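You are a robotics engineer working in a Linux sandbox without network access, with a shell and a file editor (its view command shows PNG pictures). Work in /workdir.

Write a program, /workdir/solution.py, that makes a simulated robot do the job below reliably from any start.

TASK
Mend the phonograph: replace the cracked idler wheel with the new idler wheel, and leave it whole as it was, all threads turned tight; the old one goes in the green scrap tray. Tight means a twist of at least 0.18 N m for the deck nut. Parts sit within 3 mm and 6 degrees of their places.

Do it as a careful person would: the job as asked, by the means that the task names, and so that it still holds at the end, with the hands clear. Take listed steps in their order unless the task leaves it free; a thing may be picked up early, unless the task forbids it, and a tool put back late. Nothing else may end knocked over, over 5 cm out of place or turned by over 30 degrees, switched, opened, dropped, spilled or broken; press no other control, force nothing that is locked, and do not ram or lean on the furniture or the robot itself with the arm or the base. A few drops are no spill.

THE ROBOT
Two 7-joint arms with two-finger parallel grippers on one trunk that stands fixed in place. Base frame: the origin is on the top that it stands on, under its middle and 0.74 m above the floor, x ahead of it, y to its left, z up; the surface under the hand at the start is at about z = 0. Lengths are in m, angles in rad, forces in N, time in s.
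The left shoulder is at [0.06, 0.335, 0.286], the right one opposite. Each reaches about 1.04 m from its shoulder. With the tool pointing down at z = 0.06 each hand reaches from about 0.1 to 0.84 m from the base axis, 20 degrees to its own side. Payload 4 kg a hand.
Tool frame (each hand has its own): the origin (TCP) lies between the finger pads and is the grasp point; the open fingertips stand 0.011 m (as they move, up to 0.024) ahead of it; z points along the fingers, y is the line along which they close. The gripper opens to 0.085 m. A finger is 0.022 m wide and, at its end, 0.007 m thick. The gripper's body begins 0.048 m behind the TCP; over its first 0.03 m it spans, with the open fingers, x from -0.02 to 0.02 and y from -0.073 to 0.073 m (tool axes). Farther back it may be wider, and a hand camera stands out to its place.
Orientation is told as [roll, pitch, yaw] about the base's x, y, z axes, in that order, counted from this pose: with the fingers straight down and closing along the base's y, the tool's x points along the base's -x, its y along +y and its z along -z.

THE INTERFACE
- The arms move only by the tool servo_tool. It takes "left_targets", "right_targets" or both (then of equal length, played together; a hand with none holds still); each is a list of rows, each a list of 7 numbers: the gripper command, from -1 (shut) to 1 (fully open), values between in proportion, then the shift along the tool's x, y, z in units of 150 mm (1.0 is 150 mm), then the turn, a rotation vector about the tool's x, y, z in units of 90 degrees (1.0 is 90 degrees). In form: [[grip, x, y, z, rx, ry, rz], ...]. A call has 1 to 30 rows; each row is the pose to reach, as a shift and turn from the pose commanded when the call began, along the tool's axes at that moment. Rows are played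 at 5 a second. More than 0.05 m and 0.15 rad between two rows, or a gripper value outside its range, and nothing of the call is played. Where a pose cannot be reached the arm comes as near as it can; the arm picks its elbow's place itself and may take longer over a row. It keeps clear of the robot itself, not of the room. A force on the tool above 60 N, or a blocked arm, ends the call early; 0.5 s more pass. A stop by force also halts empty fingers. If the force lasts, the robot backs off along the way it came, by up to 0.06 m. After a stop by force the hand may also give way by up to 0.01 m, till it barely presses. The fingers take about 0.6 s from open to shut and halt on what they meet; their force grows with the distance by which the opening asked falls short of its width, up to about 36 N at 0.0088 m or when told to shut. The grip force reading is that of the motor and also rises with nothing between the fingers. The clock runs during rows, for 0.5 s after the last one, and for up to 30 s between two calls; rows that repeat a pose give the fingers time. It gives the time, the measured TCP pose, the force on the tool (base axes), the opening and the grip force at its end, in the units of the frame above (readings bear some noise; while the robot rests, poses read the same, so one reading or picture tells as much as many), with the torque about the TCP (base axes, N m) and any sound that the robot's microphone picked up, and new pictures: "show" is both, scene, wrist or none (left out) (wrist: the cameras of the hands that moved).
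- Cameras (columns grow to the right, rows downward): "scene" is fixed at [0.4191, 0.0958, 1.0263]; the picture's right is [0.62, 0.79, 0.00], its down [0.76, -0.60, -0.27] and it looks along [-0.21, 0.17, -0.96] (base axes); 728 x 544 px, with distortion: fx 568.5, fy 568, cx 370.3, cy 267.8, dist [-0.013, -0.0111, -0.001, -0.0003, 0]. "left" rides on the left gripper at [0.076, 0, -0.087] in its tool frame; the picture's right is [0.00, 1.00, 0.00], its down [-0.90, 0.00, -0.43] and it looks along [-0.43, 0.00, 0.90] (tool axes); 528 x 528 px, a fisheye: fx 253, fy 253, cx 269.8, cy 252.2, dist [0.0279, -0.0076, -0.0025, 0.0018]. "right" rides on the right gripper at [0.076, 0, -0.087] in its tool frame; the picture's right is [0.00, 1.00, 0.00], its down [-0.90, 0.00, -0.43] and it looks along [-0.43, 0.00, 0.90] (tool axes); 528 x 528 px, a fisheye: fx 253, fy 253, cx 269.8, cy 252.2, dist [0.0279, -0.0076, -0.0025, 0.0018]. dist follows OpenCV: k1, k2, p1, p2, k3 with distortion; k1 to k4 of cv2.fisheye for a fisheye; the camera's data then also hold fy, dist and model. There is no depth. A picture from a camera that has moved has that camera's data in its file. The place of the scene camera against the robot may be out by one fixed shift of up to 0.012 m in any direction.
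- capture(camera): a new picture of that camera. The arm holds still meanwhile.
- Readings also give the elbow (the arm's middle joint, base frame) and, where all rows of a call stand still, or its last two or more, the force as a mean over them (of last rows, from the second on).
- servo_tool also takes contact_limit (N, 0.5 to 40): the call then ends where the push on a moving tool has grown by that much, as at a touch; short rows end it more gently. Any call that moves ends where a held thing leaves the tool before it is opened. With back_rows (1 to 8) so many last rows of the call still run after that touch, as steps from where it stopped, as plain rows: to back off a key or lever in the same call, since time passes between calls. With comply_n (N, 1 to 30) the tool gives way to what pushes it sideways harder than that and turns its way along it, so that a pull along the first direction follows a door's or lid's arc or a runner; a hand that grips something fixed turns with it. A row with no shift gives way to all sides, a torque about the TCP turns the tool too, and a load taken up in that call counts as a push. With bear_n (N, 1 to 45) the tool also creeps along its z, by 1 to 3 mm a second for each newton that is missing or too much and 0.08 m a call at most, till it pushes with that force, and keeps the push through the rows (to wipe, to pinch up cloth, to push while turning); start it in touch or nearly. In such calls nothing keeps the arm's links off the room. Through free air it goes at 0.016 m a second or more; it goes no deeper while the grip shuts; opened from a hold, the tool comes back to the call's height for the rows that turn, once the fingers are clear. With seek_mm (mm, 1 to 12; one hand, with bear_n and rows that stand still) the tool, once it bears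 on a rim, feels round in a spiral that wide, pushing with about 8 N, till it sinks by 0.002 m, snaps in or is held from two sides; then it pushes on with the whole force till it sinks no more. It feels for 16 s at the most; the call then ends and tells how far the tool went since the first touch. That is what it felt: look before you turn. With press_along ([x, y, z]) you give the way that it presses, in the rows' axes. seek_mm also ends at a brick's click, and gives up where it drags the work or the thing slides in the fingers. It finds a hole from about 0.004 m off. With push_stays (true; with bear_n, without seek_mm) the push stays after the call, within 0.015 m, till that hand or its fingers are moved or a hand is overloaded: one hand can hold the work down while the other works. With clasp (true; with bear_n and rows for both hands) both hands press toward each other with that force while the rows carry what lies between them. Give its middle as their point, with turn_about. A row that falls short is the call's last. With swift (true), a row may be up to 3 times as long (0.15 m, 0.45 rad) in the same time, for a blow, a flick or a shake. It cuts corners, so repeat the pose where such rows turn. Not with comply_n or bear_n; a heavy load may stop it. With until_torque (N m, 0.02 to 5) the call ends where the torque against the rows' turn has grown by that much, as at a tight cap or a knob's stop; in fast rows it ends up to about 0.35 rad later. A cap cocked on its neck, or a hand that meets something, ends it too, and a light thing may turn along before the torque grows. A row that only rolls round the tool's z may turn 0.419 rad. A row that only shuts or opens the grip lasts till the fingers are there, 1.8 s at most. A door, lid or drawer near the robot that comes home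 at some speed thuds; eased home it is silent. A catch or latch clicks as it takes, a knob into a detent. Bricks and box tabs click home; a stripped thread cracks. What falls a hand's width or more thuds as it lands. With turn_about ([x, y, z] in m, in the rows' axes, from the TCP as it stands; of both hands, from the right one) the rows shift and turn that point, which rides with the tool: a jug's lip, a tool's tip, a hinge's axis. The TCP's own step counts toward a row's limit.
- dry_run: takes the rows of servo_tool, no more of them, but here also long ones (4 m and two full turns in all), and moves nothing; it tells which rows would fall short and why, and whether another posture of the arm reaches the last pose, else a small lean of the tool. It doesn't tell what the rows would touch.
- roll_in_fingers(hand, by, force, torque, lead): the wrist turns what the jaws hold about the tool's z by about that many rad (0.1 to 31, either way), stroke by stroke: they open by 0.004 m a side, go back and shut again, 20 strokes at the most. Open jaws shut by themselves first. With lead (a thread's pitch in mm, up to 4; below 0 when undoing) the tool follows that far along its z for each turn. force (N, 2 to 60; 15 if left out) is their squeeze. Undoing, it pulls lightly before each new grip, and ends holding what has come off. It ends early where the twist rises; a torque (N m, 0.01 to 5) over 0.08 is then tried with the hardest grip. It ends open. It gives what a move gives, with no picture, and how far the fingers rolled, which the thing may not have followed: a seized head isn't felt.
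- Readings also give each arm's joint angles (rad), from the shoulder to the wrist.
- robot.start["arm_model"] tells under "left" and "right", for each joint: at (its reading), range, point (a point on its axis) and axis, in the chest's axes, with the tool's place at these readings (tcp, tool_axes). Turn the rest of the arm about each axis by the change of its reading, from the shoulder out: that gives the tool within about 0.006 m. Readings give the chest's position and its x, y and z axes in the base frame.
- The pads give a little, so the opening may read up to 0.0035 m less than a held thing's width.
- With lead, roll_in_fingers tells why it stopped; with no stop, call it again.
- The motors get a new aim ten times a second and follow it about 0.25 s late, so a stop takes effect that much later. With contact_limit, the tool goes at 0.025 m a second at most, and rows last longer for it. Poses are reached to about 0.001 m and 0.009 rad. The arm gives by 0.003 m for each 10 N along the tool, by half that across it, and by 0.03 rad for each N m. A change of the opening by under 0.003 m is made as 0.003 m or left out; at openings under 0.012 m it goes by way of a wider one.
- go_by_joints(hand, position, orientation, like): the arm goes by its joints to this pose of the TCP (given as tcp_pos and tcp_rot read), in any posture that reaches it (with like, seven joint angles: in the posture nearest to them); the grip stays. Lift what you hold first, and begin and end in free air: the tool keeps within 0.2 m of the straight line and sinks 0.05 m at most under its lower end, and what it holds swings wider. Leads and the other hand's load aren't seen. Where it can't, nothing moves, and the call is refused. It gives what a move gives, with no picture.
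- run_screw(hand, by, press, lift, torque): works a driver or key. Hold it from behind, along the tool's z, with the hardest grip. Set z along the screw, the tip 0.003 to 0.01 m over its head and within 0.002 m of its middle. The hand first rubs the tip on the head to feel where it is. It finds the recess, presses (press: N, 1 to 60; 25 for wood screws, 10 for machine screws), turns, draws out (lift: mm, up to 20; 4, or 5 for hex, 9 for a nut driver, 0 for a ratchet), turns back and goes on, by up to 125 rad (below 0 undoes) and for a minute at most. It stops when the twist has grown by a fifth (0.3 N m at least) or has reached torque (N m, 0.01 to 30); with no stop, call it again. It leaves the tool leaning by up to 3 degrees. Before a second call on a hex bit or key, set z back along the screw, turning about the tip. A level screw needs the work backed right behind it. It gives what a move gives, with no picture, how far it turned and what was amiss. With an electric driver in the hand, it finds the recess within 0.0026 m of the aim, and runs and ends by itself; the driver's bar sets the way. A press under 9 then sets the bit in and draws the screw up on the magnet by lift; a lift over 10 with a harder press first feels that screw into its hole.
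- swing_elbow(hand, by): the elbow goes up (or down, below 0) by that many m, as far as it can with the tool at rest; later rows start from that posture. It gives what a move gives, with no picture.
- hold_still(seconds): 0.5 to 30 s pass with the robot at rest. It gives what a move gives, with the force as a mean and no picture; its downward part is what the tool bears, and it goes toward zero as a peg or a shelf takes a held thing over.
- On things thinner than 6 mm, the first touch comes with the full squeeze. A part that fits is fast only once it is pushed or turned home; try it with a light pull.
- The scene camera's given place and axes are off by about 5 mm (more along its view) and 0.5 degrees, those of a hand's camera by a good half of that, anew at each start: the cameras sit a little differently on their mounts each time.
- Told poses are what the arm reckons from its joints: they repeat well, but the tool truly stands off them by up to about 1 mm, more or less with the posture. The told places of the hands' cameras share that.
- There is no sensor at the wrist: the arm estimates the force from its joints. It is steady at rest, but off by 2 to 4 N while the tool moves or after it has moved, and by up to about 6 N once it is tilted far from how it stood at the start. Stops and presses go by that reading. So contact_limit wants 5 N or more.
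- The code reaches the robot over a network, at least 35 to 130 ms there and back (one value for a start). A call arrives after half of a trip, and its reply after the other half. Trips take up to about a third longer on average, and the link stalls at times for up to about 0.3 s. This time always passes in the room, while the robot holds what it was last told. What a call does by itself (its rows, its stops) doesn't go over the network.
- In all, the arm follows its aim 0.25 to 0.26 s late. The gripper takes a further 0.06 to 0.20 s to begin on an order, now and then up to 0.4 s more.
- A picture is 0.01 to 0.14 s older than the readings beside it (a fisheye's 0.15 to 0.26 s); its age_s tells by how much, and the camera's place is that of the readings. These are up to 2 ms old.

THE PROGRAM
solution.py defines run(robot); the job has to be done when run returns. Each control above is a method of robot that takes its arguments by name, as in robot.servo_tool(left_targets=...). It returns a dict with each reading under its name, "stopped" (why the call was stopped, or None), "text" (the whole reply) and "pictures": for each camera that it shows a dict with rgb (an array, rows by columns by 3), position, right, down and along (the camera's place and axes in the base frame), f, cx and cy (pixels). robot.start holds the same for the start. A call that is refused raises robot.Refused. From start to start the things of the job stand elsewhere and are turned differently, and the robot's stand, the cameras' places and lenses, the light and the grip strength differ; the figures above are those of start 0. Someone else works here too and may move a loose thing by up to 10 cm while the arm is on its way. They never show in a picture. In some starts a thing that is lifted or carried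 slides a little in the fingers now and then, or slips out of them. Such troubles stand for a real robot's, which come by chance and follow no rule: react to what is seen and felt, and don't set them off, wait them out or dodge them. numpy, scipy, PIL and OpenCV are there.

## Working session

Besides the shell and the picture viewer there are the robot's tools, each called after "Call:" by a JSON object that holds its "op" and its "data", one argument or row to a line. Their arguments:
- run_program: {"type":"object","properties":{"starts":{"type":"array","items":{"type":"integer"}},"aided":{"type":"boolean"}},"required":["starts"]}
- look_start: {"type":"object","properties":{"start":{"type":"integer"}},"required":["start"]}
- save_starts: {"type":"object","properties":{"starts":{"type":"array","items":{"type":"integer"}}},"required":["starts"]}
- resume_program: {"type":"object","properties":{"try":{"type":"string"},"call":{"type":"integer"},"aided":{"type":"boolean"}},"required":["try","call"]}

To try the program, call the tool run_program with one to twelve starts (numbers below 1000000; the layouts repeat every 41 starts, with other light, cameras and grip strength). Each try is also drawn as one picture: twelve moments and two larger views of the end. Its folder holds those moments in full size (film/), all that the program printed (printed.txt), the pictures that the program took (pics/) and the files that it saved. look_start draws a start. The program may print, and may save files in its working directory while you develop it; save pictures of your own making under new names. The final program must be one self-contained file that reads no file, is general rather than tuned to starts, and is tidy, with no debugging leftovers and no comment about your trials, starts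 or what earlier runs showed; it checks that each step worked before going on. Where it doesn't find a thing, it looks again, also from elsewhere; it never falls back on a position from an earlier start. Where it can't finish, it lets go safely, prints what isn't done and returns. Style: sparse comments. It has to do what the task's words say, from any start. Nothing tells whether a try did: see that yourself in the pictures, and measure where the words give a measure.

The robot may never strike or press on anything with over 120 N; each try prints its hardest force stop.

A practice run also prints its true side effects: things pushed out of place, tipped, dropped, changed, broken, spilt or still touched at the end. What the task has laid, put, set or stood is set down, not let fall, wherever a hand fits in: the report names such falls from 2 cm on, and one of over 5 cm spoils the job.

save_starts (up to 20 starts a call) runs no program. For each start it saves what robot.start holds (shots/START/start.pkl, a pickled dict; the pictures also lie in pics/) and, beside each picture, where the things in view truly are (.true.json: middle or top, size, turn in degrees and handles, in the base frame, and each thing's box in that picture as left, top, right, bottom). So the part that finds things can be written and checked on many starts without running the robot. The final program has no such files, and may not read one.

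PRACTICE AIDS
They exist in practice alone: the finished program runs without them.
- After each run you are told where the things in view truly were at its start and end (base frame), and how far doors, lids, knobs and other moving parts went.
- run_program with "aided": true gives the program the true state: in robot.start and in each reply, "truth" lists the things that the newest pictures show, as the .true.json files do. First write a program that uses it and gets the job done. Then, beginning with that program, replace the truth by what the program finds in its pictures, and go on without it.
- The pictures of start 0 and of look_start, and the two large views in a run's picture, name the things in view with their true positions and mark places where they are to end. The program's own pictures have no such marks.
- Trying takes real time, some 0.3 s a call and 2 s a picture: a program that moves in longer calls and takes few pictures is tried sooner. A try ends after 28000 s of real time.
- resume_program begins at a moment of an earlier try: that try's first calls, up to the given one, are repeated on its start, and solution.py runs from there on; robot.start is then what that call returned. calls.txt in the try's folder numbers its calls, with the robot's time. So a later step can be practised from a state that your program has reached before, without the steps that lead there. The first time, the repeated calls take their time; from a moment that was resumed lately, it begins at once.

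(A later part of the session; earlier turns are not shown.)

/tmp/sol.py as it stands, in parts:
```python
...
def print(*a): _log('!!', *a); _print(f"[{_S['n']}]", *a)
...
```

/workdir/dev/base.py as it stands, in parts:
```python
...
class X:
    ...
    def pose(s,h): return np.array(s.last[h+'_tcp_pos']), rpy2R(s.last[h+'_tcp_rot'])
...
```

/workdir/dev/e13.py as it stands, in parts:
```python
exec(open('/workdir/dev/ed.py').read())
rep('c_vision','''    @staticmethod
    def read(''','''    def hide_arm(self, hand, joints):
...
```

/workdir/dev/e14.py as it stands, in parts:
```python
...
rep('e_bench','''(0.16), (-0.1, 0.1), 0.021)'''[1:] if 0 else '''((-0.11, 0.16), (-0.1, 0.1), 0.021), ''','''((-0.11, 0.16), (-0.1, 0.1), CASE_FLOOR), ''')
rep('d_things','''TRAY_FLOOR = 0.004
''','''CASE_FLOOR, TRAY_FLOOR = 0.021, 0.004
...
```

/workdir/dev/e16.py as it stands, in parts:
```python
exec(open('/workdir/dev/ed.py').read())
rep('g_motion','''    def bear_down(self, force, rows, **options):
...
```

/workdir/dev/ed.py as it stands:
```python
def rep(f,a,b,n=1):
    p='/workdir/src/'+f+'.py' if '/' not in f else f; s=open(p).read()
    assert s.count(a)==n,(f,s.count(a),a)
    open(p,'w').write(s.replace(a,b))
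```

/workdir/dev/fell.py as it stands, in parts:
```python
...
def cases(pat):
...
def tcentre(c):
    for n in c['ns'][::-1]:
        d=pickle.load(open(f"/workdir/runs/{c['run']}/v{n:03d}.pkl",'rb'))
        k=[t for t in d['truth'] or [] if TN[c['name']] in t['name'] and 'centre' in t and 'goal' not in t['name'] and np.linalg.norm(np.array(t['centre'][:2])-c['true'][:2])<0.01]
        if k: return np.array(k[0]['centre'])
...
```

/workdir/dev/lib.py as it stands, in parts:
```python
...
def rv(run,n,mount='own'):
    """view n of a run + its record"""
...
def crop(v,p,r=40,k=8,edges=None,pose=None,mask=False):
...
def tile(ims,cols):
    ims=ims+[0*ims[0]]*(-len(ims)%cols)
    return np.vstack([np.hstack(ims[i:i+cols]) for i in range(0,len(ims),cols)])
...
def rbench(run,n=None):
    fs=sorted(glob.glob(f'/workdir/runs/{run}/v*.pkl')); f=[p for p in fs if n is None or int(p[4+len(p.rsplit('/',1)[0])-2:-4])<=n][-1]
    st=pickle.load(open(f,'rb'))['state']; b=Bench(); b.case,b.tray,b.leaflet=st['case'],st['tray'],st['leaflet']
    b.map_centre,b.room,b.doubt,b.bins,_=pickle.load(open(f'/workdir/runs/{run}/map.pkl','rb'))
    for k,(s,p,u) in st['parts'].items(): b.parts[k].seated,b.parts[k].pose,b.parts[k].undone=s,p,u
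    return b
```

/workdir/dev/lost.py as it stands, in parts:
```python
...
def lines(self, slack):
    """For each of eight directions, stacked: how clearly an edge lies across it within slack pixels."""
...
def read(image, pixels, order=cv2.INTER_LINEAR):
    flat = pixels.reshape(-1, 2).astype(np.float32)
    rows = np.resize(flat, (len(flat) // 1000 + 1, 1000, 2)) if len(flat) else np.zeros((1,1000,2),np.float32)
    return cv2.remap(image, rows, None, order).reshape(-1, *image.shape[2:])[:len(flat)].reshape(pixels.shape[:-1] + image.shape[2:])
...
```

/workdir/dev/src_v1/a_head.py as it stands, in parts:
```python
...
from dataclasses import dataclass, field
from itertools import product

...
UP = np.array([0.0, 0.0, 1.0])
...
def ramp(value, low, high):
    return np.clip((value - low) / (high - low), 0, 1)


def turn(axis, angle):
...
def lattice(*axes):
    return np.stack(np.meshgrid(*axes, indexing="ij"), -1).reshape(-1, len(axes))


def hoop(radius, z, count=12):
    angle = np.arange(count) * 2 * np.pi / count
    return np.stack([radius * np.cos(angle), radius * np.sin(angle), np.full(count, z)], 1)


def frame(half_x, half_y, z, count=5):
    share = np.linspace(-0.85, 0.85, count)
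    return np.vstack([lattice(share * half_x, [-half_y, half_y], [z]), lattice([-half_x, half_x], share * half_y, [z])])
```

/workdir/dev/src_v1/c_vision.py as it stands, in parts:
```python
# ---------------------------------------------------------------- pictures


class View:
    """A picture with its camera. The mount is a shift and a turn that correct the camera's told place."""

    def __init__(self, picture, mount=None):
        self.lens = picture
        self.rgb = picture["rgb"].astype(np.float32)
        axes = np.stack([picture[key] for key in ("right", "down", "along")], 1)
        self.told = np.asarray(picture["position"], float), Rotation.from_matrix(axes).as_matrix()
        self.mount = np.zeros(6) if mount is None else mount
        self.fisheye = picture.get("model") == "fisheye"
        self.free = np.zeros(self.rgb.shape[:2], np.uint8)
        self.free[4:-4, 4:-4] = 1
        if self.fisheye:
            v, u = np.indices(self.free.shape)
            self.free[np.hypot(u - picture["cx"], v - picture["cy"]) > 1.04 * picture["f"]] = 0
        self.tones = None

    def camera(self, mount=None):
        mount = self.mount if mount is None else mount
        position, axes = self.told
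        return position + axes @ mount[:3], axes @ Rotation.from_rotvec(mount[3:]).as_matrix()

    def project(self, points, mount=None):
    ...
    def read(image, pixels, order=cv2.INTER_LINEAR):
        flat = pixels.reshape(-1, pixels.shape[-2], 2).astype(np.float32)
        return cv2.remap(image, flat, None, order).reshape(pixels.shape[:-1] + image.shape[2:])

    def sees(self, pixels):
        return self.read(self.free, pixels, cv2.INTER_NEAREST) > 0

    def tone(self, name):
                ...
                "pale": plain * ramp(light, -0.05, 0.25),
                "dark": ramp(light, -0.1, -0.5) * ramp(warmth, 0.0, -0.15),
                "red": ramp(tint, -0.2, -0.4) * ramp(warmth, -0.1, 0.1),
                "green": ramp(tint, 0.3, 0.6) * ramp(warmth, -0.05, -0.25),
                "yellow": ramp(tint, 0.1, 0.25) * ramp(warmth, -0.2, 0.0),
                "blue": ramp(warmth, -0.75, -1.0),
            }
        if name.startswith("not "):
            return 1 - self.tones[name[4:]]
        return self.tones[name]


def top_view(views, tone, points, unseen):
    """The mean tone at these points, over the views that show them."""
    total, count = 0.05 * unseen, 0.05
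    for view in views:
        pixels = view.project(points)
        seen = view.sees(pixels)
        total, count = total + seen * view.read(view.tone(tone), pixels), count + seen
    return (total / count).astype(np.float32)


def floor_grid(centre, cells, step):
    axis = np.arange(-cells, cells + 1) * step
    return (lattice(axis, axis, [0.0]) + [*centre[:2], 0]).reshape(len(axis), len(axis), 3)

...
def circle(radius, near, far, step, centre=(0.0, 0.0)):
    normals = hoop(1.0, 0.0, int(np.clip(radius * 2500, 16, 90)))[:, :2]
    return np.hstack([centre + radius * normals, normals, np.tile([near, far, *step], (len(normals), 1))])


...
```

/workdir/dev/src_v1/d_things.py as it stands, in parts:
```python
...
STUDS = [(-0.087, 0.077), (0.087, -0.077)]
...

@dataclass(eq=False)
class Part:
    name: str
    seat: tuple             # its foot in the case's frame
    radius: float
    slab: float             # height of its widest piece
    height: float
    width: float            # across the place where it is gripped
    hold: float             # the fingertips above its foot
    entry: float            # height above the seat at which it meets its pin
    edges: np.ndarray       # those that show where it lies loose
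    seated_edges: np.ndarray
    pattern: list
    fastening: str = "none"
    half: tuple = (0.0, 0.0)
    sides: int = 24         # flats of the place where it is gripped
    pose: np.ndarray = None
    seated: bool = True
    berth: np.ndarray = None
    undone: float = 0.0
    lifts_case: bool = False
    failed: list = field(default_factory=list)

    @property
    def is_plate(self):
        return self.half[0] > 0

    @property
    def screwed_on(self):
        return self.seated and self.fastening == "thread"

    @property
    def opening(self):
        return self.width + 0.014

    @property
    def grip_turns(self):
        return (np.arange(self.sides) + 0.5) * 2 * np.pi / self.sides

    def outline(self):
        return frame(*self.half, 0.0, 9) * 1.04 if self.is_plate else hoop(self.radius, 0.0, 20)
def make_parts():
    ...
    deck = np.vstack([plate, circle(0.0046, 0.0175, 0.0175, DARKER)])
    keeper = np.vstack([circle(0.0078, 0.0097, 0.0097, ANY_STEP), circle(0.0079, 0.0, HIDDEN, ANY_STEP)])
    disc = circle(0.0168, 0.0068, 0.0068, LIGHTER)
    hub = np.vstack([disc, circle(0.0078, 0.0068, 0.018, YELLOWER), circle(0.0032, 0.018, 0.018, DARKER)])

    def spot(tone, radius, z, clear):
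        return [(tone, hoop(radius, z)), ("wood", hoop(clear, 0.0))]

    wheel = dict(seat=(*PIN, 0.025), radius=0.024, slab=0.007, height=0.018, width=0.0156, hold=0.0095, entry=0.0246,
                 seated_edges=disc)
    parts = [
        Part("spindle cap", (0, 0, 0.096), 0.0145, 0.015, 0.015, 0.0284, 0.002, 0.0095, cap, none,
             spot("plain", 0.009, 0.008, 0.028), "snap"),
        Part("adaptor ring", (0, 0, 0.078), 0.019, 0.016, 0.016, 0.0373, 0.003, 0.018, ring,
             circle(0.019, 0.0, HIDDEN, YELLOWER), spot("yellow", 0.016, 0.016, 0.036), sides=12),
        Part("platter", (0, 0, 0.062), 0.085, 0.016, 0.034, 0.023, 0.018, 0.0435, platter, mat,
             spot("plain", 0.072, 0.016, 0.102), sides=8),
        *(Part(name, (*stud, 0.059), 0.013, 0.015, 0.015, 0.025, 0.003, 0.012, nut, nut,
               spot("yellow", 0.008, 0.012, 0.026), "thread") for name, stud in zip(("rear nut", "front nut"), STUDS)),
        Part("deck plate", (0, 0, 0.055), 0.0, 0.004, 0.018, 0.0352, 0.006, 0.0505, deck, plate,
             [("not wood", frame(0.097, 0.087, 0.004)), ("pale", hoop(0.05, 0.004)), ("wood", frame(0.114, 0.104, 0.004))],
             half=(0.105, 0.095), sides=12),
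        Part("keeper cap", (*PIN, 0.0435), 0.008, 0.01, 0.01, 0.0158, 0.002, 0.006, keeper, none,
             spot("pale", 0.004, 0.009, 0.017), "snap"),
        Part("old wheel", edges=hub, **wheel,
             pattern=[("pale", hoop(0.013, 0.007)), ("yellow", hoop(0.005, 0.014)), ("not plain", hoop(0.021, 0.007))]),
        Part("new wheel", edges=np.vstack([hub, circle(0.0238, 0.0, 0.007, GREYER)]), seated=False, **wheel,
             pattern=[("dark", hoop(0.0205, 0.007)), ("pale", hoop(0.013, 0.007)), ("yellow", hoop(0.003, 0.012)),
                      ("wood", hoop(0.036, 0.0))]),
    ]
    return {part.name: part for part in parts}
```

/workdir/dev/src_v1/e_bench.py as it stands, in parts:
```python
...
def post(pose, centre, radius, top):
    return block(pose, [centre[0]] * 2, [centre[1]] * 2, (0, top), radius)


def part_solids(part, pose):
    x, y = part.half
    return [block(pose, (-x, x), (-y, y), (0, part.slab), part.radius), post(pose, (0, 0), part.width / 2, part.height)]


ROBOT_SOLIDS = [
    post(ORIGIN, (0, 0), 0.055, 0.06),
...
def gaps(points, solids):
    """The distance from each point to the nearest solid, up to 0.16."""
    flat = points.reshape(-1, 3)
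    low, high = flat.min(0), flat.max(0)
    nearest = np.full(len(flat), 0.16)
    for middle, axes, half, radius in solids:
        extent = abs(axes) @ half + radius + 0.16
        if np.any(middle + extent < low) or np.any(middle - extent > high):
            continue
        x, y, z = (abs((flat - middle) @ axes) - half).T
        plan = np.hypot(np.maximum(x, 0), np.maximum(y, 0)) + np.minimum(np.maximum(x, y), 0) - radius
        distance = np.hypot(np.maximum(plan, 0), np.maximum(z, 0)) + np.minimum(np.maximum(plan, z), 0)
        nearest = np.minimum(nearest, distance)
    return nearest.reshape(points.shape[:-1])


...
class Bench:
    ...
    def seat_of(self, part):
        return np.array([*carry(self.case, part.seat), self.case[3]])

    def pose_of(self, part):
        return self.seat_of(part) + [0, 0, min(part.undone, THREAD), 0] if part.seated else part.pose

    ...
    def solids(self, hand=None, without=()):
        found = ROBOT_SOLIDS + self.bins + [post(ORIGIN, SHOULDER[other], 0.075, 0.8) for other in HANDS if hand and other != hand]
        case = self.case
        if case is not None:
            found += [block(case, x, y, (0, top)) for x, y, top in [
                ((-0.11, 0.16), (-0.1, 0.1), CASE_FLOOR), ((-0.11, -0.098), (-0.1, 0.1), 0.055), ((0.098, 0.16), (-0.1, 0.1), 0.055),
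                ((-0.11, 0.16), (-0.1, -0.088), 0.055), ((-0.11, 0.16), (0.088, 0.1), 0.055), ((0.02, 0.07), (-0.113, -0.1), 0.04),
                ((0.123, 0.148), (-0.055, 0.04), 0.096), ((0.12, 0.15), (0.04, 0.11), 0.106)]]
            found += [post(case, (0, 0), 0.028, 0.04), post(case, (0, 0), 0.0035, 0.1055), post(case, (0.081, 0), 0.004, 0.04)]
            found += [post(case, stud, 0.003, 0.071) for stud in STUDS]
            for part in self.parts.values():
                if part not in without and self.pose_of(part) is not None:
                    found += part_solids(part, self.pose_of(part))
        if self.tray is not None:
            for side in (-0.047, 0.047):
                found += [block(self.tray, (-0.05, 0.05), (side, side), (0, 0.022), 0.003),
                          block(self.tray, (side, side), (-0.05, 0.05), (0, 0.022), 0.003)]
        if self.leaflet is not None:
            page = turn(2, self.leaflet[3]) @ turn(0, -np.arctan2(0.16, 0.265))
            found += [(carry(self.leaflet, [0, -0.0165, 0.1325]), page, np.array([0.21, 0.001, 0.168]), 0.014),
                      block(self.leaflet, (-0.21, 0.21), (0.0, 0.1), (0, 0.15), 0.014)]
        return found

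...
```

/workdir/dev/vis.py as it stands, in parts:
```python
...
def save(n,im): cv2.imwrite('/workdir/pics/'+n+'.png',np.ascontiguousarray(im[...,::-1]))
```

```bash
cd /workdir; python - <<'E'
exec(open('/workdir/dev/ed.py').read())
rep('c_vision','''        flat = pixels.reshape(-1, pixels.shape[-2], 2).astype(np.float32)
        return cv2.remap(image, flat, None, order).reshape(pixels.shape[:-1] + image.shape[2:])
''','''        count = pixels.size // 2
        rows = np.resize(pixels.astype(np.float32), (count // 512 + 1, 512, 2))
        values = cv2.remap(image, rows, None, order).reshape(-1, *image.shape[2:])
        return values[:count].reshape(pixels.shape[:-1] + image.shape[2:])
''')
rep('c_vision','''        self.tones = None

''','''        self.tones, self.lines = None, {}

''')
rep('c_vision','''            return 1 - self.tones[name[4:]]
        return self.tones[name]
''','''            return 1 - self.tones[name[4:]]
        return self.tones[name]

    def edge_at(self, pixels, normals, slack):
        """How clearly an edge with this normal shows within slack of each pixel, from 0 to 1; NaN where it is hidden."""
        if not self.lines:
            smooth = np.log(cv2.GaussianBlur(self.rgb, (0, 0), 0.9) + 30)
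            du, dv = (cv2.Sobel(smooth, cv2.CV_32F, *way, scale=0.125) for way in ((1, 0), (0, 1)))
            steepest = cv2.dilate(np.sqrt(np.sum(du**2 + dv**2, -1)), np.ones((3, 3))) + 1e-6
            slopes = [np.linalg.norm(c * du + s * dv, axis=-1) for c, s in COMPASS[:8].astype(np.float32)]
            self.lines[1] = np.vstack([ramp(slope, 0.008, 0.035) * ramp(slope / steepest, 0.6, 0.95) for slope in slopes])
        if slack not in self.lines:
            self.lines[slack] = cv2.blur(cv2.dilate(self.lines[1], np.ones((slack, slack))), (slack, slack))
        way = np.round(np.arctan2(normals[..., 1], normals[..., 0]) * 8 / np.pi) % 8
        stacked = pixels + np.multiply.outer(way, [0, len(self.rgb)])
        return np.where(self.sees(pixels), self.read(self.lines[slack], stacked), np.nan)
''')
rep('c_vision','''# ---------------------------------------------------------------- pictures

''','''# ---------------------------------------------------------------- pictures

COMPASS = hoop(1.0, 0.0, 16)[:, :2]

''')
rep('d_things','''@dataclass(eq=False)
class Part:
    name: str
''','''@dataclass(eq=False)
class Shape:
    """A part as it may show from any side."""
    drums: list             # radius, from height, to height
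    marks: list             # circles on its faces: radius, height, 1 if they face up and -1 if down
    landmark: tuple         # radius and height of something round that gives it away
    tone: str
    rests: tuple = (0.0,)   # the tilts at which it can lie on a level top
    topple: float = 0.0     # let go at up to this tilt, it falls upright


@dataclass(eq=False)
class Part:
    name: str
    shape: Shape
''')
rep('d_things','''    seated: bool = True
''','''    seated: bool = True
    lie: tuple = None       # its foot and axes, if it is not upright
    lost: np.ndarray = None  # where it was last, if its place is unknown
''')
rep('d_things','''    @property
    def screwed_on(self):''','''    @property
    def size(self):
        return max(self.radius, *self.half)

    @property
    def is_large(self):
        return self.size > 0.05

    @property
    def screwed_on(self):''')
rep('d_things','''    wheel = dict(seat''','''    squat = 0.0, np.pi / 2, np.pi
    shapes = {
        "cap": Shape([(0.0144, 0, 0.0125)], [(0.0037, 0, -1)], (0.013, 0.007), "plain", squat, 0.6),
        "ring": Shape([(0.019, 0, 0.016)], [(0.0123, 0, -1), (0.0123, 0.016, 1)], (0.016, 0.008), "yellow", squat[:2], 0.6),
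        "platter": Shape([(0.085, 0, 0.016), (0.0121, 0.016, 0.034)], [(0.0808, 0.016, 1), (0.0038, 0.034, 1)], (0.0121, 0.034), "plain"),
        "nut": Shape([(0.0126, 0.0048, 0.015), (0.0072, 0, 0.0048)], [(0.0031, 0, -1), (0.0031, 0.015, 1)], (0.0115, 0.009), "yellow", squat, 0.3),
        "deck": Shape([(0.018, 0.004, 0.0175)], [(0.0046, 0.0175, 1)], (0.0046, 0.0175), "pale"),
        "keeper": Shape([(0.0079, 0, 0.0097)], [(0.003, 0, -1)], (0.007, 0.005), "plain", squat, 0.5),
        "wheel": Shape([(0.0238, 0, 0.007), (0.0078, 0.007, 0.018)],
                       [(0.0168, 0.007, 1), (0.0168, 0, -1), (0.0078, 0.007, 1), (0.0078, 0, -1), (0.0032, 0.018, 1), (0.0032, 0, -1)],
                       (0.018, 0.005), "yellow", (0.0, 2.54, np.pi), 0.9),
    }
    wheel = dict(shape=shapes["wheel"], seat''')
for n,k in (('"spindle cap"','cap'),('"adaptor ring"','ring'),('"platter"','platter'),('name','nut'),('"deck plate"','deck'),('"keeper cap"','keeper')):
    rep('d_things',f'Part({n}, (',f'Part({n}, shapes["{k}"], (')
rep('e_bench','''ROBOT_SOLIDS = [''','''def fallen_solids(part, foot, rot):
    pieces = [((0, 0), *drum) for drum in part.shape.drums] + [(part.half, 0, 0, part.slab)] * part.is_plate
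    return [(foot + (low + high) / 2 * rot[:, 2], rot, np.array([*half, (high - low) / 2]), radius)
            for half, radius, low, high in pieces]


ROBOT_SOLIDS = [''')
rep('e_bench','''            found += [post(case, stud, 0.003, 0.071) for stud in STUDS]
            for part in self.parts.values():
                if part not in without and self.pose_of(part) is not None:
                    found += part_solids(part, self.pose_of(part))
''','''            found += [post(case, stud, radius, top) for stud in STUDS for radius, top in ((0.003, 0.071), (0.007, 0.055))]
            for part in self.parts.values():
                if part not in without and part.lie:
                    found += fallen_solids(part, *part.lie)
                elif part not in without and self.pose_of(part) is not None:
                    found += part_solids(part, self.pose_of(part))
''')
E
cat > src/h_lost.py <<'E'
# ---------------------------------------------------------------- a part that has fallen or been moved


@cache
def wires(part):
    """The lines that may show on a part: points, tangents, the normals of the two faces that meet there, and which are creases."""
    out = hoop(1.0, 0.0, 24)
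    round_about, rows = np.cross(UP, out), []
    for radius, low, high in part.shape.drums:
        rows += [(radius * out + z * UP, round_about, out, way * UP, 1) for z, way in ((low, -1), (high, 1))]
        for z in np.linspace(low, high, 2 + int(np.clip(4 * (high - low) / radius, 1, 4)))[1:-1]:
            rows.append((radius * out + z * UP, UP, out @ turn(2, np.pi / 24), out @ turn(2, -np.pi / 24), 0))
    for radius, z, way in part.shape.marks:
        rows.append((radius * out[::2] + z * UP, round_about[::2], way * UP, way * UP, 1))
    if part.is_plate:
        rim = frame(*part.half, part.slab / 2, 12)
        rows.append((rim, np.where(abs(rim[:, :1]) == part.half[0], [0, 1, 0], [1, 0, 0]), UP, -UP, 0))
    return np.concatenate([np.broadcast_arrays(*row) for row in rows], 1)


def showing(part, eye):
    """The points and tangents of those lines that show from this eye, all in the part's frame."""
    points, tangents, *normals, crease = wires(part)
    rays = (eye - points) / np.linalg.norm(eye - points, axis=1, keepdims=True)
    along, first, second = (np.sum(rays * vectors, 1) for vectors in (tangents, *normals))
    keep = ((first * second < 0) | (crease[:, 0] > 0) & (second > 0.25)) & (abs(along) < 0.9)
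    x, y, z = np.moveaxis(points[keep] + np.multiply.outer([0.002, 0.005, 0.009, 0.014, 0.02], rays[keep]), -1, 0)
    clear = ~np.any([(np.hypot(x, y) < 0.97 * radius) & (z > low) & (z < high) for radius, low, high in part.shape.drums], (0, 1))
    return points[keep][clear], tangents[keep][clear]


def agreement(part, views, feet, rots, slack):
    """For some like poses: how many of the part's lines the pictures show beyond chance, and which share of them."""
    found = []
    for view in views:
        points, tangents = showing(part, (view.camera()[0] - feet[0]) @ rots[0])
        pixels = view.project(feet[:, None] + points @ np.swapaxes(rots, 1, 2))
        along = view.project(feet[0] + (points + 1e-4 * tangents) @ rots[0].T) - pixels[0]
        found.append(view.edge_at(pixels, along[:, ::-1] * [-1, 1], slack))
    found = np.hstack(found)
    seen = np.maximum(np.isfinite(found).sum(1), 0.5 * found.shape[1])
    return np.nansum(found - 0.35, 1) / len(views), np.nansum(found, 1) / seen


def suspects(part, views, solids, around, reach):
    """The places where the pictures agree on something round of the part's size and colour, best first."""
    radius = part.shape.landmark[0]
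    axis = np.arange(-reach, reach, 0.003)
    places = lattice(around[0] + axis, around[1] + axis, np.arange(0.004, 0.135, 0.003))
    toned, count = 0, 0
    for view in views:
        pixels = view.project(places)
        seen, tone = view.sees(pixels), view.tone(part.shape.tone).astype(np.float32)
        toned, count = toned + seen * view.read(cv2.dilate(tone, np.ones((2 * int(700 * radius) + 1,) * 2)), pixels), count + seen
    places = places[toned > 0.35 * np.maximum(count, 2)]
    gap = np.minimum(gaps(places, solids), places[:, 2])
    places, rims = places[(gap > 0.003) & (gap < part.height + part.size / 2 + 0.008)], []
    for view in views:
        size = radius * view.lens["f"] / np.linalg.norm(places - view.camera()[0], axis=1)
        rim = view.project(places)[:, None] + np.multiply.outer(size, COMPASS)
        rims.append(view.edge_at(rim, COMPASS, 2 * int(np.clip(radius * 200, 1, 3)) + 1))
    rims = np.hstack(rims)
    score = np.nansum(rims, 1) / np.maximum(np.isfinite(rims).sum(1), 2 * len(COMPASS))
    while score.any():
        best = places[np.argmax(score)]
        yield best
        score[np.linalg.norm((places - best) * [1, 1, 0.5], axis=1) < max(radius, 0.008)] = 0


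def attitudes(part, tilt):
    """Ways in which the part may lie at this tilt."""
    count = max(round(2 * np.pi * np.sin(tilt) / (0.22 if part.is_large else 0.5)), 1)
    yaws = np.arange(24) * np.pi / 24 if part.is_plate else [0.0]
    return [Rotation.from_rotvec(tilt * way).as_matrix() @ turn(2, yaw) for way in hoop(1.0, 0.0, count) for yaw in yaws]


def lowest(part, rot):
    """The height of the part's lowest point above its foot."""
    return np.min(wires(part)[0] @ rot[2]) if rot[2, 2] < 1 else 0.0


def home_in(part, views, foot, rot, resting):
    """Tries ever closer poses round the best so far; a resting part keeps its tilt. Gives their agreement and the pose."""
    random, spread = np.random.default_rng(0), 0.005 if part.is_large else 0.002
    tip, pivot = 0.0 if resting else min(2 * spread / part.size, 0.2), part.shape.landmark[1] * UP
    spin = 0.05 if part.is_plate else 0.2 * np.hypot(*rot[:2, 2])
    steps = random.standard_normal((160, 6)) * [spread, spread, 2 * spread, tip, tip, spin]
    for slack in (15, 9, 9, 5, 5, 3, 3, 1, 1, 1)[0 if part.is_large else 3:]:
        steps[0] = 0
        rots = Rotation.from_rotvec(steps[:, 3:]).as_matrix() @ rot
        scores, _ = agreement(part, views, foot + steps[:, :3] + (rot - rots) @ pivot, rots, slack)
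        best = steps[np.argsort(-scores)[:16]]
        turned = Rotation.from_rotvec(best[:, 3:].mean(0)).as_matrix() @ rot
        foot, rot = foot + best[:, :3].mean(0) + (rot - turned) @ pivot, turned
        steps = random.standard_normal((160, 16)) @ (best - best.mean(0)) * 0.3
    score, share = agreement(part, views, foot[None], rot[None], 1)
    return score[0], share[0], foot, rot


def locate(bench, part, views, around, reach):
    """The part's foot and axes, however it lies, or None."""
    shape, solids, seat = part.shape, bench.solids(without=[part]), bench.seat_of(part)
    marked = list(islice(suspects(part, views, solids, around, reach), 3 if part.is_plate else 10))
    if np.linalg.norm((seat - around)[:2]) < reach:
        marked.append(seat[:3] + (shape.landmark[1] + 0.004) * UP)
    nearby = lattice(*[[0] if part.is_plate else [0, -0.0025, 0.0025]] * 2, [0, -0.005, 0.005, -0.01, 0.01])
    propped = (0.2, 0.4, 0.6) if part.is_large else (0.5, 1.0, 2.1, 2.6)
    guesses = []
    for tilt in (*shape.rests, *(tilt for tilt in propped if tilt < shape.rests[-1] + 0.7)):
        starts = []
        for place in marked:
            tried = []
            for rot in attitudes(part, tilt):
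                feet = place + nearby - shape.landmark[1] * rot[:, 2]
                scores, _ = agreement(part, views, feet, rot[None], 15 if part.is_large else 5)
                tried.append((scores.max(), feet[np.argmax(scores)], rot))
            starts.append(max(tried, key=lambda start: start[0]))
        starts.sort(key=lambda start: -start[0])
        resting = tilt in shape.rests
        for _, foot, rot in starts[:6 if resting else 3]:
            score, share, foot, rot = home_in(part, views, foot, rot, resting)
            core = foot + (wires(part)[0] * [0.8, 0.8, 0.4] + 0.3 * part.height * UP) @ rot.T
            gap = min(gaps(foot + wires(part)[0] @ rot.T, solids).min(), foot[2] + lowest(part, rot))
            likely = (1.0 if resting else 0.8) * ramp(np.mean(gaps(core, solids) < 0), 0.5, 0.15) * ramp(abs(gap), 0.018, 0.002)
            guesses.append((score * likely, share, foot, rot))
    DBG["guesses"], DBG["sus"] = sorted(guesses, key=lambda guess: -guess[0]), marked
    score, share, foot, rot = max(guesses, key=lambda guess: guess[0], default=(0, 0, None, None))
    return (foot, rot) if score > 4 and share > 0.45 else None


DBG = {}
E
python - <<'E'
exec(open('/workdir/dev/ed.py').read())
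rep('a_head','from itertools import product','from functools import cache\nfrom itertools import islice, product')
rep('e_bench','    low, high = flat.min(0), flat.max(0)','    low, high = flat.min(0, initial=np.inf), flat.max(0, initial=-np.inf)')
E
cat > dev/l1.py <<'E'
import sys; argv=sys.argv; __name__='x'
exec(open('/workdir/dev/fell.py').read())
def draw(v,part,g,p):
    big=part.is_large; r,k=(150,1) if big else (37,4)
    im=crop(v,p,r,k); c=np.round(v.project(p)).astype(int)
    pts,_=showing(part,(v.camera()[0]-g[2])@g[3])
    for q in v.project(g[2]+pts@g[3].T): cv2.circle(im,tuple(np.round((q-c+r+0.5)*k).astype(int).tolist()),1,(0,0,255),-1)
    return cv2.resize(im,(296,296))
def job(a):
    i,c=a
    b=rbench(c['run'],c['ns'][0]); part=b.parts[c['name']]
    vs=[rv(c['run'],n) for n in c['ns']]; p=tcentre(c); t=time.time()
    r=locate(b,part,vs,np.r_[p+[0.03,-0.04,0],0],0.2); gs=DBG['guesses']
    s=f"{i} {c['run'][4:]} {c['name']:12s} tilt {c['tilt']:3d} sus {[k for k,q in enumerate(DBG['sus']) if np.linalg.norm(q-p)<0.02]} t {time.time()-t:.1f}"
    for k,g in enumerate(gs[:3]):
        mid=g[2]+part.height/2*g[3][:,2]; tl=np.degrees(np.arccos(np.clip(g[3][2,2],-1,1)))
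        if k==0: s+=' NONE' if r is None else ' ok  ' if np.linalg.norm(mid-p)<0.004 and min(abs(tl-c['tilt']),abs(180-tl-c['tilt'])+99*('ring' not in part.name))<(3 if part.is_large else 12) else ' BAD '
        s+=f" | {g[0]:.1f} {g[1]:.2f} t{tl:.0f} e{((mid-p)*1e3).round(0).astype(int).tolist()}"
    print(s,flush=True)
    return [draw(v,part,gs[0],p) for v in vs[-3:]] if gs else []
cs=list(enumerate(cases(argv[1])))
if len(argv)>2: cs=[cs[int(k)] for k in argv[2:]]
cv2.setNumThreads(1)
import multiprocessing as mp
__name__='__main__'; job.__module__='__main__'
with mp.get_context('fork').Pool(2) as P: ims=sum(P.map(job,cs,1),[])
save('l1',tile(ims[:36],6))
E
OMP_NUM_THREADS=1 timeout 560 python dev/l1.py '025_*' | sort -n
```

```text
0 start100 deck plate   tilt   0 sus [0] t 5.2 ok   | 24.4 0.65 t0 e[0, 1, 2] | 19.3 0.65 t0 e[0, 1, 3] | -0.0 0.13 t0 e[-124, -16, 36]
1 start100 new wheel    tilt  28 sus [0] t 2.7 ok   | 26.4 0.65 t27 e[0, 1, -1] | 11.1 0.55 t153 e[-1, -4, -11] | 5.4 0.42 t37 e[0, 0, -1]
2 start101 adaptor ring tilt   0 sus [0] t 1.9 ok   | 16.1 0.71 t0 e[0, 0, 0] | 12.9 0.71 t2 e[0, 0, 0] | 5.9 0.51 t21 e[0, 2, 4]
3 start101 platter      tilt   0 sus [0, 1] t 3.2 ok   | 24.6 0.67 t0 e[1, 1, 0] | 24.6 0.67 t0 e[1, 1, 0] | 24.6 0.67 t0 e[1, 1, 0]
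4 start101 front nut    tilt   0 sus [5, 10] t 2.6 ok   | 9.4 0.56 t0 e[0, 1, -1] | 9.4 0.56 t0 e[0, 1, -1] | 4.8 0.47 t15 e[2, 1, -1]
5 start101 keeper cap   tilt   0 sus [10] t 3.0 NONE | 0.5 0.37 t32 e[-25, 20, -23] | 0.1 0.36 t10 e[-23, 21, -22] | -0.0 0.29 t0 e[162, 119, -45]
6 start101 old wheel    tilt 180 sus [0] t 2.6 ok   | 24.2 0.71 t180 e[0, -1, 0] | 17.6 0.68 t173 e[0, -2, 0] | 13.8 0.53 t11 e[1, 0, 10]
7 start102 spindle cap  tilt 180 sus [2] t 3.7 ok   | 14.2 0.68 t180 e[0, 0, -1] | 11.1 0.71 t0 e[0, 0, 2] | 10.9 0.66 t177 e[0, 0, -1]
8 start102 adaptor ring tilt   0 sus [0] t 2.0 ok   | 18.8 0.79 t0 e[0, 0, 0] | 15.4 0.79 t1 e[0, 0, 0] | 3.3 0.45 t19 e[-1, 1, 1]
9 start102 platter      tilt   0 sus [] t 4.7 NONE | 5.3 0.43 t6 e[-1, -2, 0] | 3.0 0.39 t0 e[-1, -1, -3] | 2.3 0.38 t2 e[-1, -1, -3]
10 start102 deck plate   tilt  17 sus [0] t 5.7 ok   | 19.4 0.64 t16 e[0, 0, 2] | 19.3 0.64 t16 e[0, 0, 2] | -0.0 0.18 t0 e[-127, -144, 58]
11 start103 adaptor ring tilt  37 sus [1, 10] t 2.0 ok   | 13.8 0.68 t36 e[0, 0, -1] | 13.8 0.68 t36 e[0, 0, -1] | 12.7 0.65 t36 e[0, 0, -1]
12 start104 spindle cap  tilt 180 sus [2] t 4.4 ok   | 12.9 0.63 t180 e[0, 1, -1] | 9.0 0.62 t0 e[0, 1, 2] | 6.7 0.54 t169 e[0, 0, -1]
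13 start105 spindle cap  tilt  84 sus [1] t 3.3 ok   | 6.5 0.55 t90 e[-1, 0, -2] | 5.6 0.63 t0 e[214, 53, 21] | 5.4 0.62 t0 e[212, 53, 23]
14 start106 front nut    tilt   0 sus [2] t 2.6 ok   | 15.0 0.66 t0 e[-1, 0, 0] | 12.2 0.67 t1 e[0, 0, 0] | 9.1 0.58 t20 e[0, -2, -1]
15 start106 front nut    tilt 180 sus [1] t 2.7 ok   | 12.8 0.50 t180 e[0, 0, -2] | 7.6 0.47 t175 e[0, 0, -2] | 7.6 0.54 t0 e[-1, 0, -5]
16 start106 platter      tilt   0 sus [0, 4] t 4.2 ok   | 27.9 0.69 t0 e[-1, 0, 0] | 27.8 0.69 t0 e[-1, 0, 0] | 22.8 0.70 t0 e[-1, 0, 0]
17 start107 adaptor ring tilt   0 sus [0] t 1.9 ok   | 18.1 0.76 t0 e[0, 0, 0] | 13.7 0.76 t6 e[0, 1, -1] | 3.3 0.44 t14 e[1, -2, 5]
18 start107 rear nut     tilt 180 sus [0] t 2.5 ok   | 8.1 0.45 t180 e[0, 0, -1] | 7.9 0.56 t0 e[0, 0, -5] | 6.4 0.56 t4 e[0, -1, -5]
19 start108 deck plate   tilt   0 sus [0] t 6.3 ok   | 26.3 0.67 t0 e[0, 0, 2] | 15.1 0.56 t1 e[1, -1, 1] | -0.0 0.13 t0 e[-107, 68, 23]
20 start108 keeper cap   tilt   0 sus [0, 6] t 3.5 ok   | 12.0 0.70 t0 e[-1, 0, 0] | 12.0 0.70 t0 e[-1, 0, 0] | 9.5 0.70 t3 e[-1, 0, 0]
21 start109 adaptor ring tilt   0 sus [0] t 1.9 ok   | 17.4 0.73 t0 e[0, 1, 0] | 13.6 0.72 t1 e[0, 1, 0] | 4.7 0.50 t25 e[-1, 2, 2]
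22 start109 platter      tilt   0 sus [0, 2, 7] t 3.5 ok   | 28.3 0.70 t0 e[0, 0, -1] | 28.3 0.70 t0 e[0, 0, -1] | 28.3 0.70 t0 e[0, 0, -1]
23 start109 front nut    tilt   0 sus [0] t 2.4 ok   | 11.1 0.59 t0 e[-1, 0, 0] | 9.1 0.60 t2 e[-1, 0, 0] | 6.2 0.52 t7 e[0, 0, 3]
24 start110 deck plate   tilt   0 sus [0] t 5.8 ok   | 22.9 0.62 t0 e[1, 0, 2] | 20.1 0.64 t0 e[1, 0, 2] | 1.6 0.39 t6 e[0, 0, -1]
25 start110 old wheel    tilt 146 sus [1] t 3.3 ok   | 27.1 0.73 t146 e[0, 0, -2] | 21.7 0.73 t146 e[0, 0, -2] | 21.5 0.72 t146 e[0, 0, -2]
26 start111 deck plate   tilt   5 sus [0] t 5.6 ok   | 19.3 0.64 t5 e[0, 0, 3] | 8.0 0.47 t8 e[-1, 0, -1] | -0.0 0.17 t0 e[-123, -225, 36]
```

```bash
cd /workdir; ls; ls src dev; wc -l src/*; cat src/a_head.py src/b_arm.py
```

```text
dev
lay.py
pics
runs
shots
solution.py
src
start0
tab.py
dev:
base.py
e1.py
e10.py
e11.py
e12.py
e13.py
e14.py
e15.py
e16.py
e2.py
e3.py
e4.py
e5.py
e6.py
e7.py
e8.py
e9.py
ed.py
fa.sh
fell.py
final_v1.py
fl.sh
g.sh
ins.py
k1.py
k2.py
k3.py
k4.py
k5.py
k6.py
kin.py
l1.py
lib.py
lost.py
m3.pkl
map0.pkl
map1.pkl
map10.pkl
map11.pkl
map12.pkl
map13.pkl
map14.pkl
map15.pkl
map16.pkl
map17.pkl
map18.pkl
map19.pkl
map2.pkl
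map20.pkl
map21.pkl
map22.pkl
map23.pkl
map24.pkl
map25.pkl
map26.pkl
map27.pkl
map28.pkl
map29.pkl
map3.pkl
map30.pkl
map31.pkl
map32.pkl
map33.pkl
map34.pkl
map35.pkl
map36.pkl
map37.pkl
map38.pkl
map39.pkl
map4.pkl
map40.pkl
map5.pkl
map6.pkl
map7.pkl
map8.pkl
map9.pkl
mk.sh
mounts.pkl
p1.py
p2.py
pr.py
pull.py
q1.py
q2.py
q3.py
q4.py
q5.py
q6.py
q7.py
reg.py
remap.py
res.py
src_v1
t1.py
t2.py
t3.py
t4.py
t5.py
t6.py
t7.py
t8.py
tq.py
unused.py
v1.py
v2.py
v3.py
v4.py
v5.py
v6.py
v7.py
vis.py
world.py
wrap.py
x_data.py
x_drop.py
x_seek.py
x_torque.py

src:
a_head.py
b_arm.py
c_vision.py
d_things.py
e_bench.py
f_plan.py
g_motion.py
h_find.py
h_lost.py
i_job.py
   63 src/a_head.py
   57 src/b_arm.py
  265 src/c_vision.py
  154 src/d_things.py
  208 src/e_bench.py
  244 src/f_plan.py
  141 src/g_motion.py
   81 src/h_find.py
  131 src/h_lost.py
  557 src/i_job.py
 1901 total
"""Replaces the idler wheel of a phonograph: strips it, swaps the wheel and builds it up again."""
from contextlib import contextmanager, suppress
from dataclasses import dataclass, field
from functools import cache
from itertools import islice, product

import cv2
import numpy as np
from scipy import ndimage
from scipy.optimize import least_squares
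from scipy.spatial.transform import Rotation

UP = np.array([0.0, 0.0, 1.0])
FLIP = np.diag([-1.0, 1.0, -1.0])
HANDS = ("left", "right")
OTHER = {"left": "right", "right": "left"}


class Trouble(Exception):
    """A step that cannot be done."""


class Mishap(Trouble):
    """A step that went wrong and is worth another try."""


def wrap(angle):
    return (angle + np.pi) % (2 * np.pi) - np.pi


def ramp(value, low, high):
    return np.clip((value - low) / (high - low), 0, 1)


def turn(axis, angle):
    angle = np.asarray(angle, float)
    c, s = np.cos(angle), np.sin(angle)
    i, j = (axis + 1) % 3, (axis + 2) % 3
    m = np.zeros(angle.shape + (3, 3))
    m[..., axis, axis] = 1
    m[..., i, i], m[..., i, j], m[..., j, i], m[..., j, j] = c, -s, s, c
    return m


def carry(pose, points):
    """Takes points from the frame of a pose [x, y, z, yaw] to the base frame."""
    return pose[:3] + np.asarray(points, float) @ turn(2, pose[3]).T


def lattice(*axes):
    return np.stack(np.meshgrid(*axes, indexing="ij"), -1).reshape(-1, len(axes))


def hoop(radius, z, count=12):
    angle = np.arange(count) * 2 * np.pi / count
    return np.stack([radius * np.cos(angle), radius * np.sin(angle), np.full(count, z)], 1)


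def frame(half_x, half_y, z, count=5):
    share = np.linspace(-0.85, 0.85, count)
    return np.vstack([lattice(share * half_x, [-half_y, half_y], [z]), lattice([-half_x, half_x], share * half_y, [z])])


# ---------------------------------------------------------------- arm and hand

SHOULDER = {"left": np.array([0.06, 0.33, 0.286]), "right": np.array([0.06, -0.33, 0.286])}
UPPER_ARM, FOREARM, WRIST = 0.4208, 0.3143, 0.3095
JOINT_SIGN = {"left": np.array([-1, 1, 1, 1, 1, 1, 1]), "right": np.array([1, 1, -1, 1, -1, 1, -1])}
FULL_OPENING = 0.085
CAMERA_PLACE = np.array([0.076, 0.0, -0.087])


def forward(hand, joints):
    """TCP, tool axes, elbow and wrist for these joint angles."""
    q = np.asarray(joints, float) * JOINT_SIGN[hand]
    r = turn(2, q[..., 0]) @ turn(1, q[..., 1])
    elbow = SHOULDER[hand] + UPPER_ARM * r[..., 2]
    r = r @ turn(2, q[..., 2]) @ turn(1, q[..., 3])
    wrist = elbow + FOREARM * r[..., 2]
    r = r @ turn(2, q[..., 4]) @ turn(1, q[..., 5]) @ turn(2, q[..., 6] + np.pi)
    return wrist + WRIST * r[..., 2], r, elbow, wrist


def inverse(hand, pos, rot):
    """Joint angles of the posture with the highest elbow."""
    d = pos - WRIST * rot[..., 2] - SHOULDER[hand]
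    span = np.linalg.norm(d, axis=-1)
    azimuth = np.arctan2(d[..., 1], d[..., 0])
    bend = np.arccos(np.clip((span**2 - UPPER_ARM**2 - FOREARM**2) / (2 * UPPER_ARM * FOREARM), -1, 1))
    lift = np.arccos(d[..., 2] / span) - np.arctan2(FOREARM * np.sin(bend), UPPER_ARM + FOREARM * np.cos(bend))
    m = np.swapaxes(turn(2, azimuth) @ turn(1, lift + bend), -1, -2) @ rot @ turn(2, np.pi)
    q5 = np.arctan2(m[..., 1, 2], m[..., 0, 2])
    q6 = np.arccos(np.clip(m[..., 2, 2], -1, 1))
    m = np.swapaxes(turn(2, q5) @ turn(1, q6), -1, -2) @ m
    q7 = np.arctan2(m[..., 1, 0], m[..., 0, 0])
    return np.stack([azimuth, lift, 0 * lift, bend, q5, q6, q7], -1) * JOINT_SIGN[hand]


def arm_spine(hand, joints):
    """Points along the arm from its foot to the gripper's body."""
    pos, rot, elbow, wrist = forward(hand, joints)
    bends = [SHOULDER[hand] * [1, 1, 0.18], SHOULDER[hand], elbow, wrist, pos - 0.08 * rot[:, 2]]
    return np.vstack([np.linspace(a, b, 8) for a, b in zip(bends, bends[1:])])


def tool_axes(yaw, lean):
    """Fingers down, turned about the vertical by yaw and leant about their closing line."""
    return turn(2, yaw) @ FLIP @ turn(1, lean)


def ready_pose(hand):
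    side = np.sign(SHOULDER[hand][1])
    return np.array([0.36, 0.24 * side, 0.47]), tool_axes(-side * np.pi / 2, 0.0)


def fingertip(opening):
    """How far the fingertips stand ahead of the TCP."""
    return np.sqrt(0.0571**2 - (opening / 2 - 0.005) ** 2) - 0.0325
```

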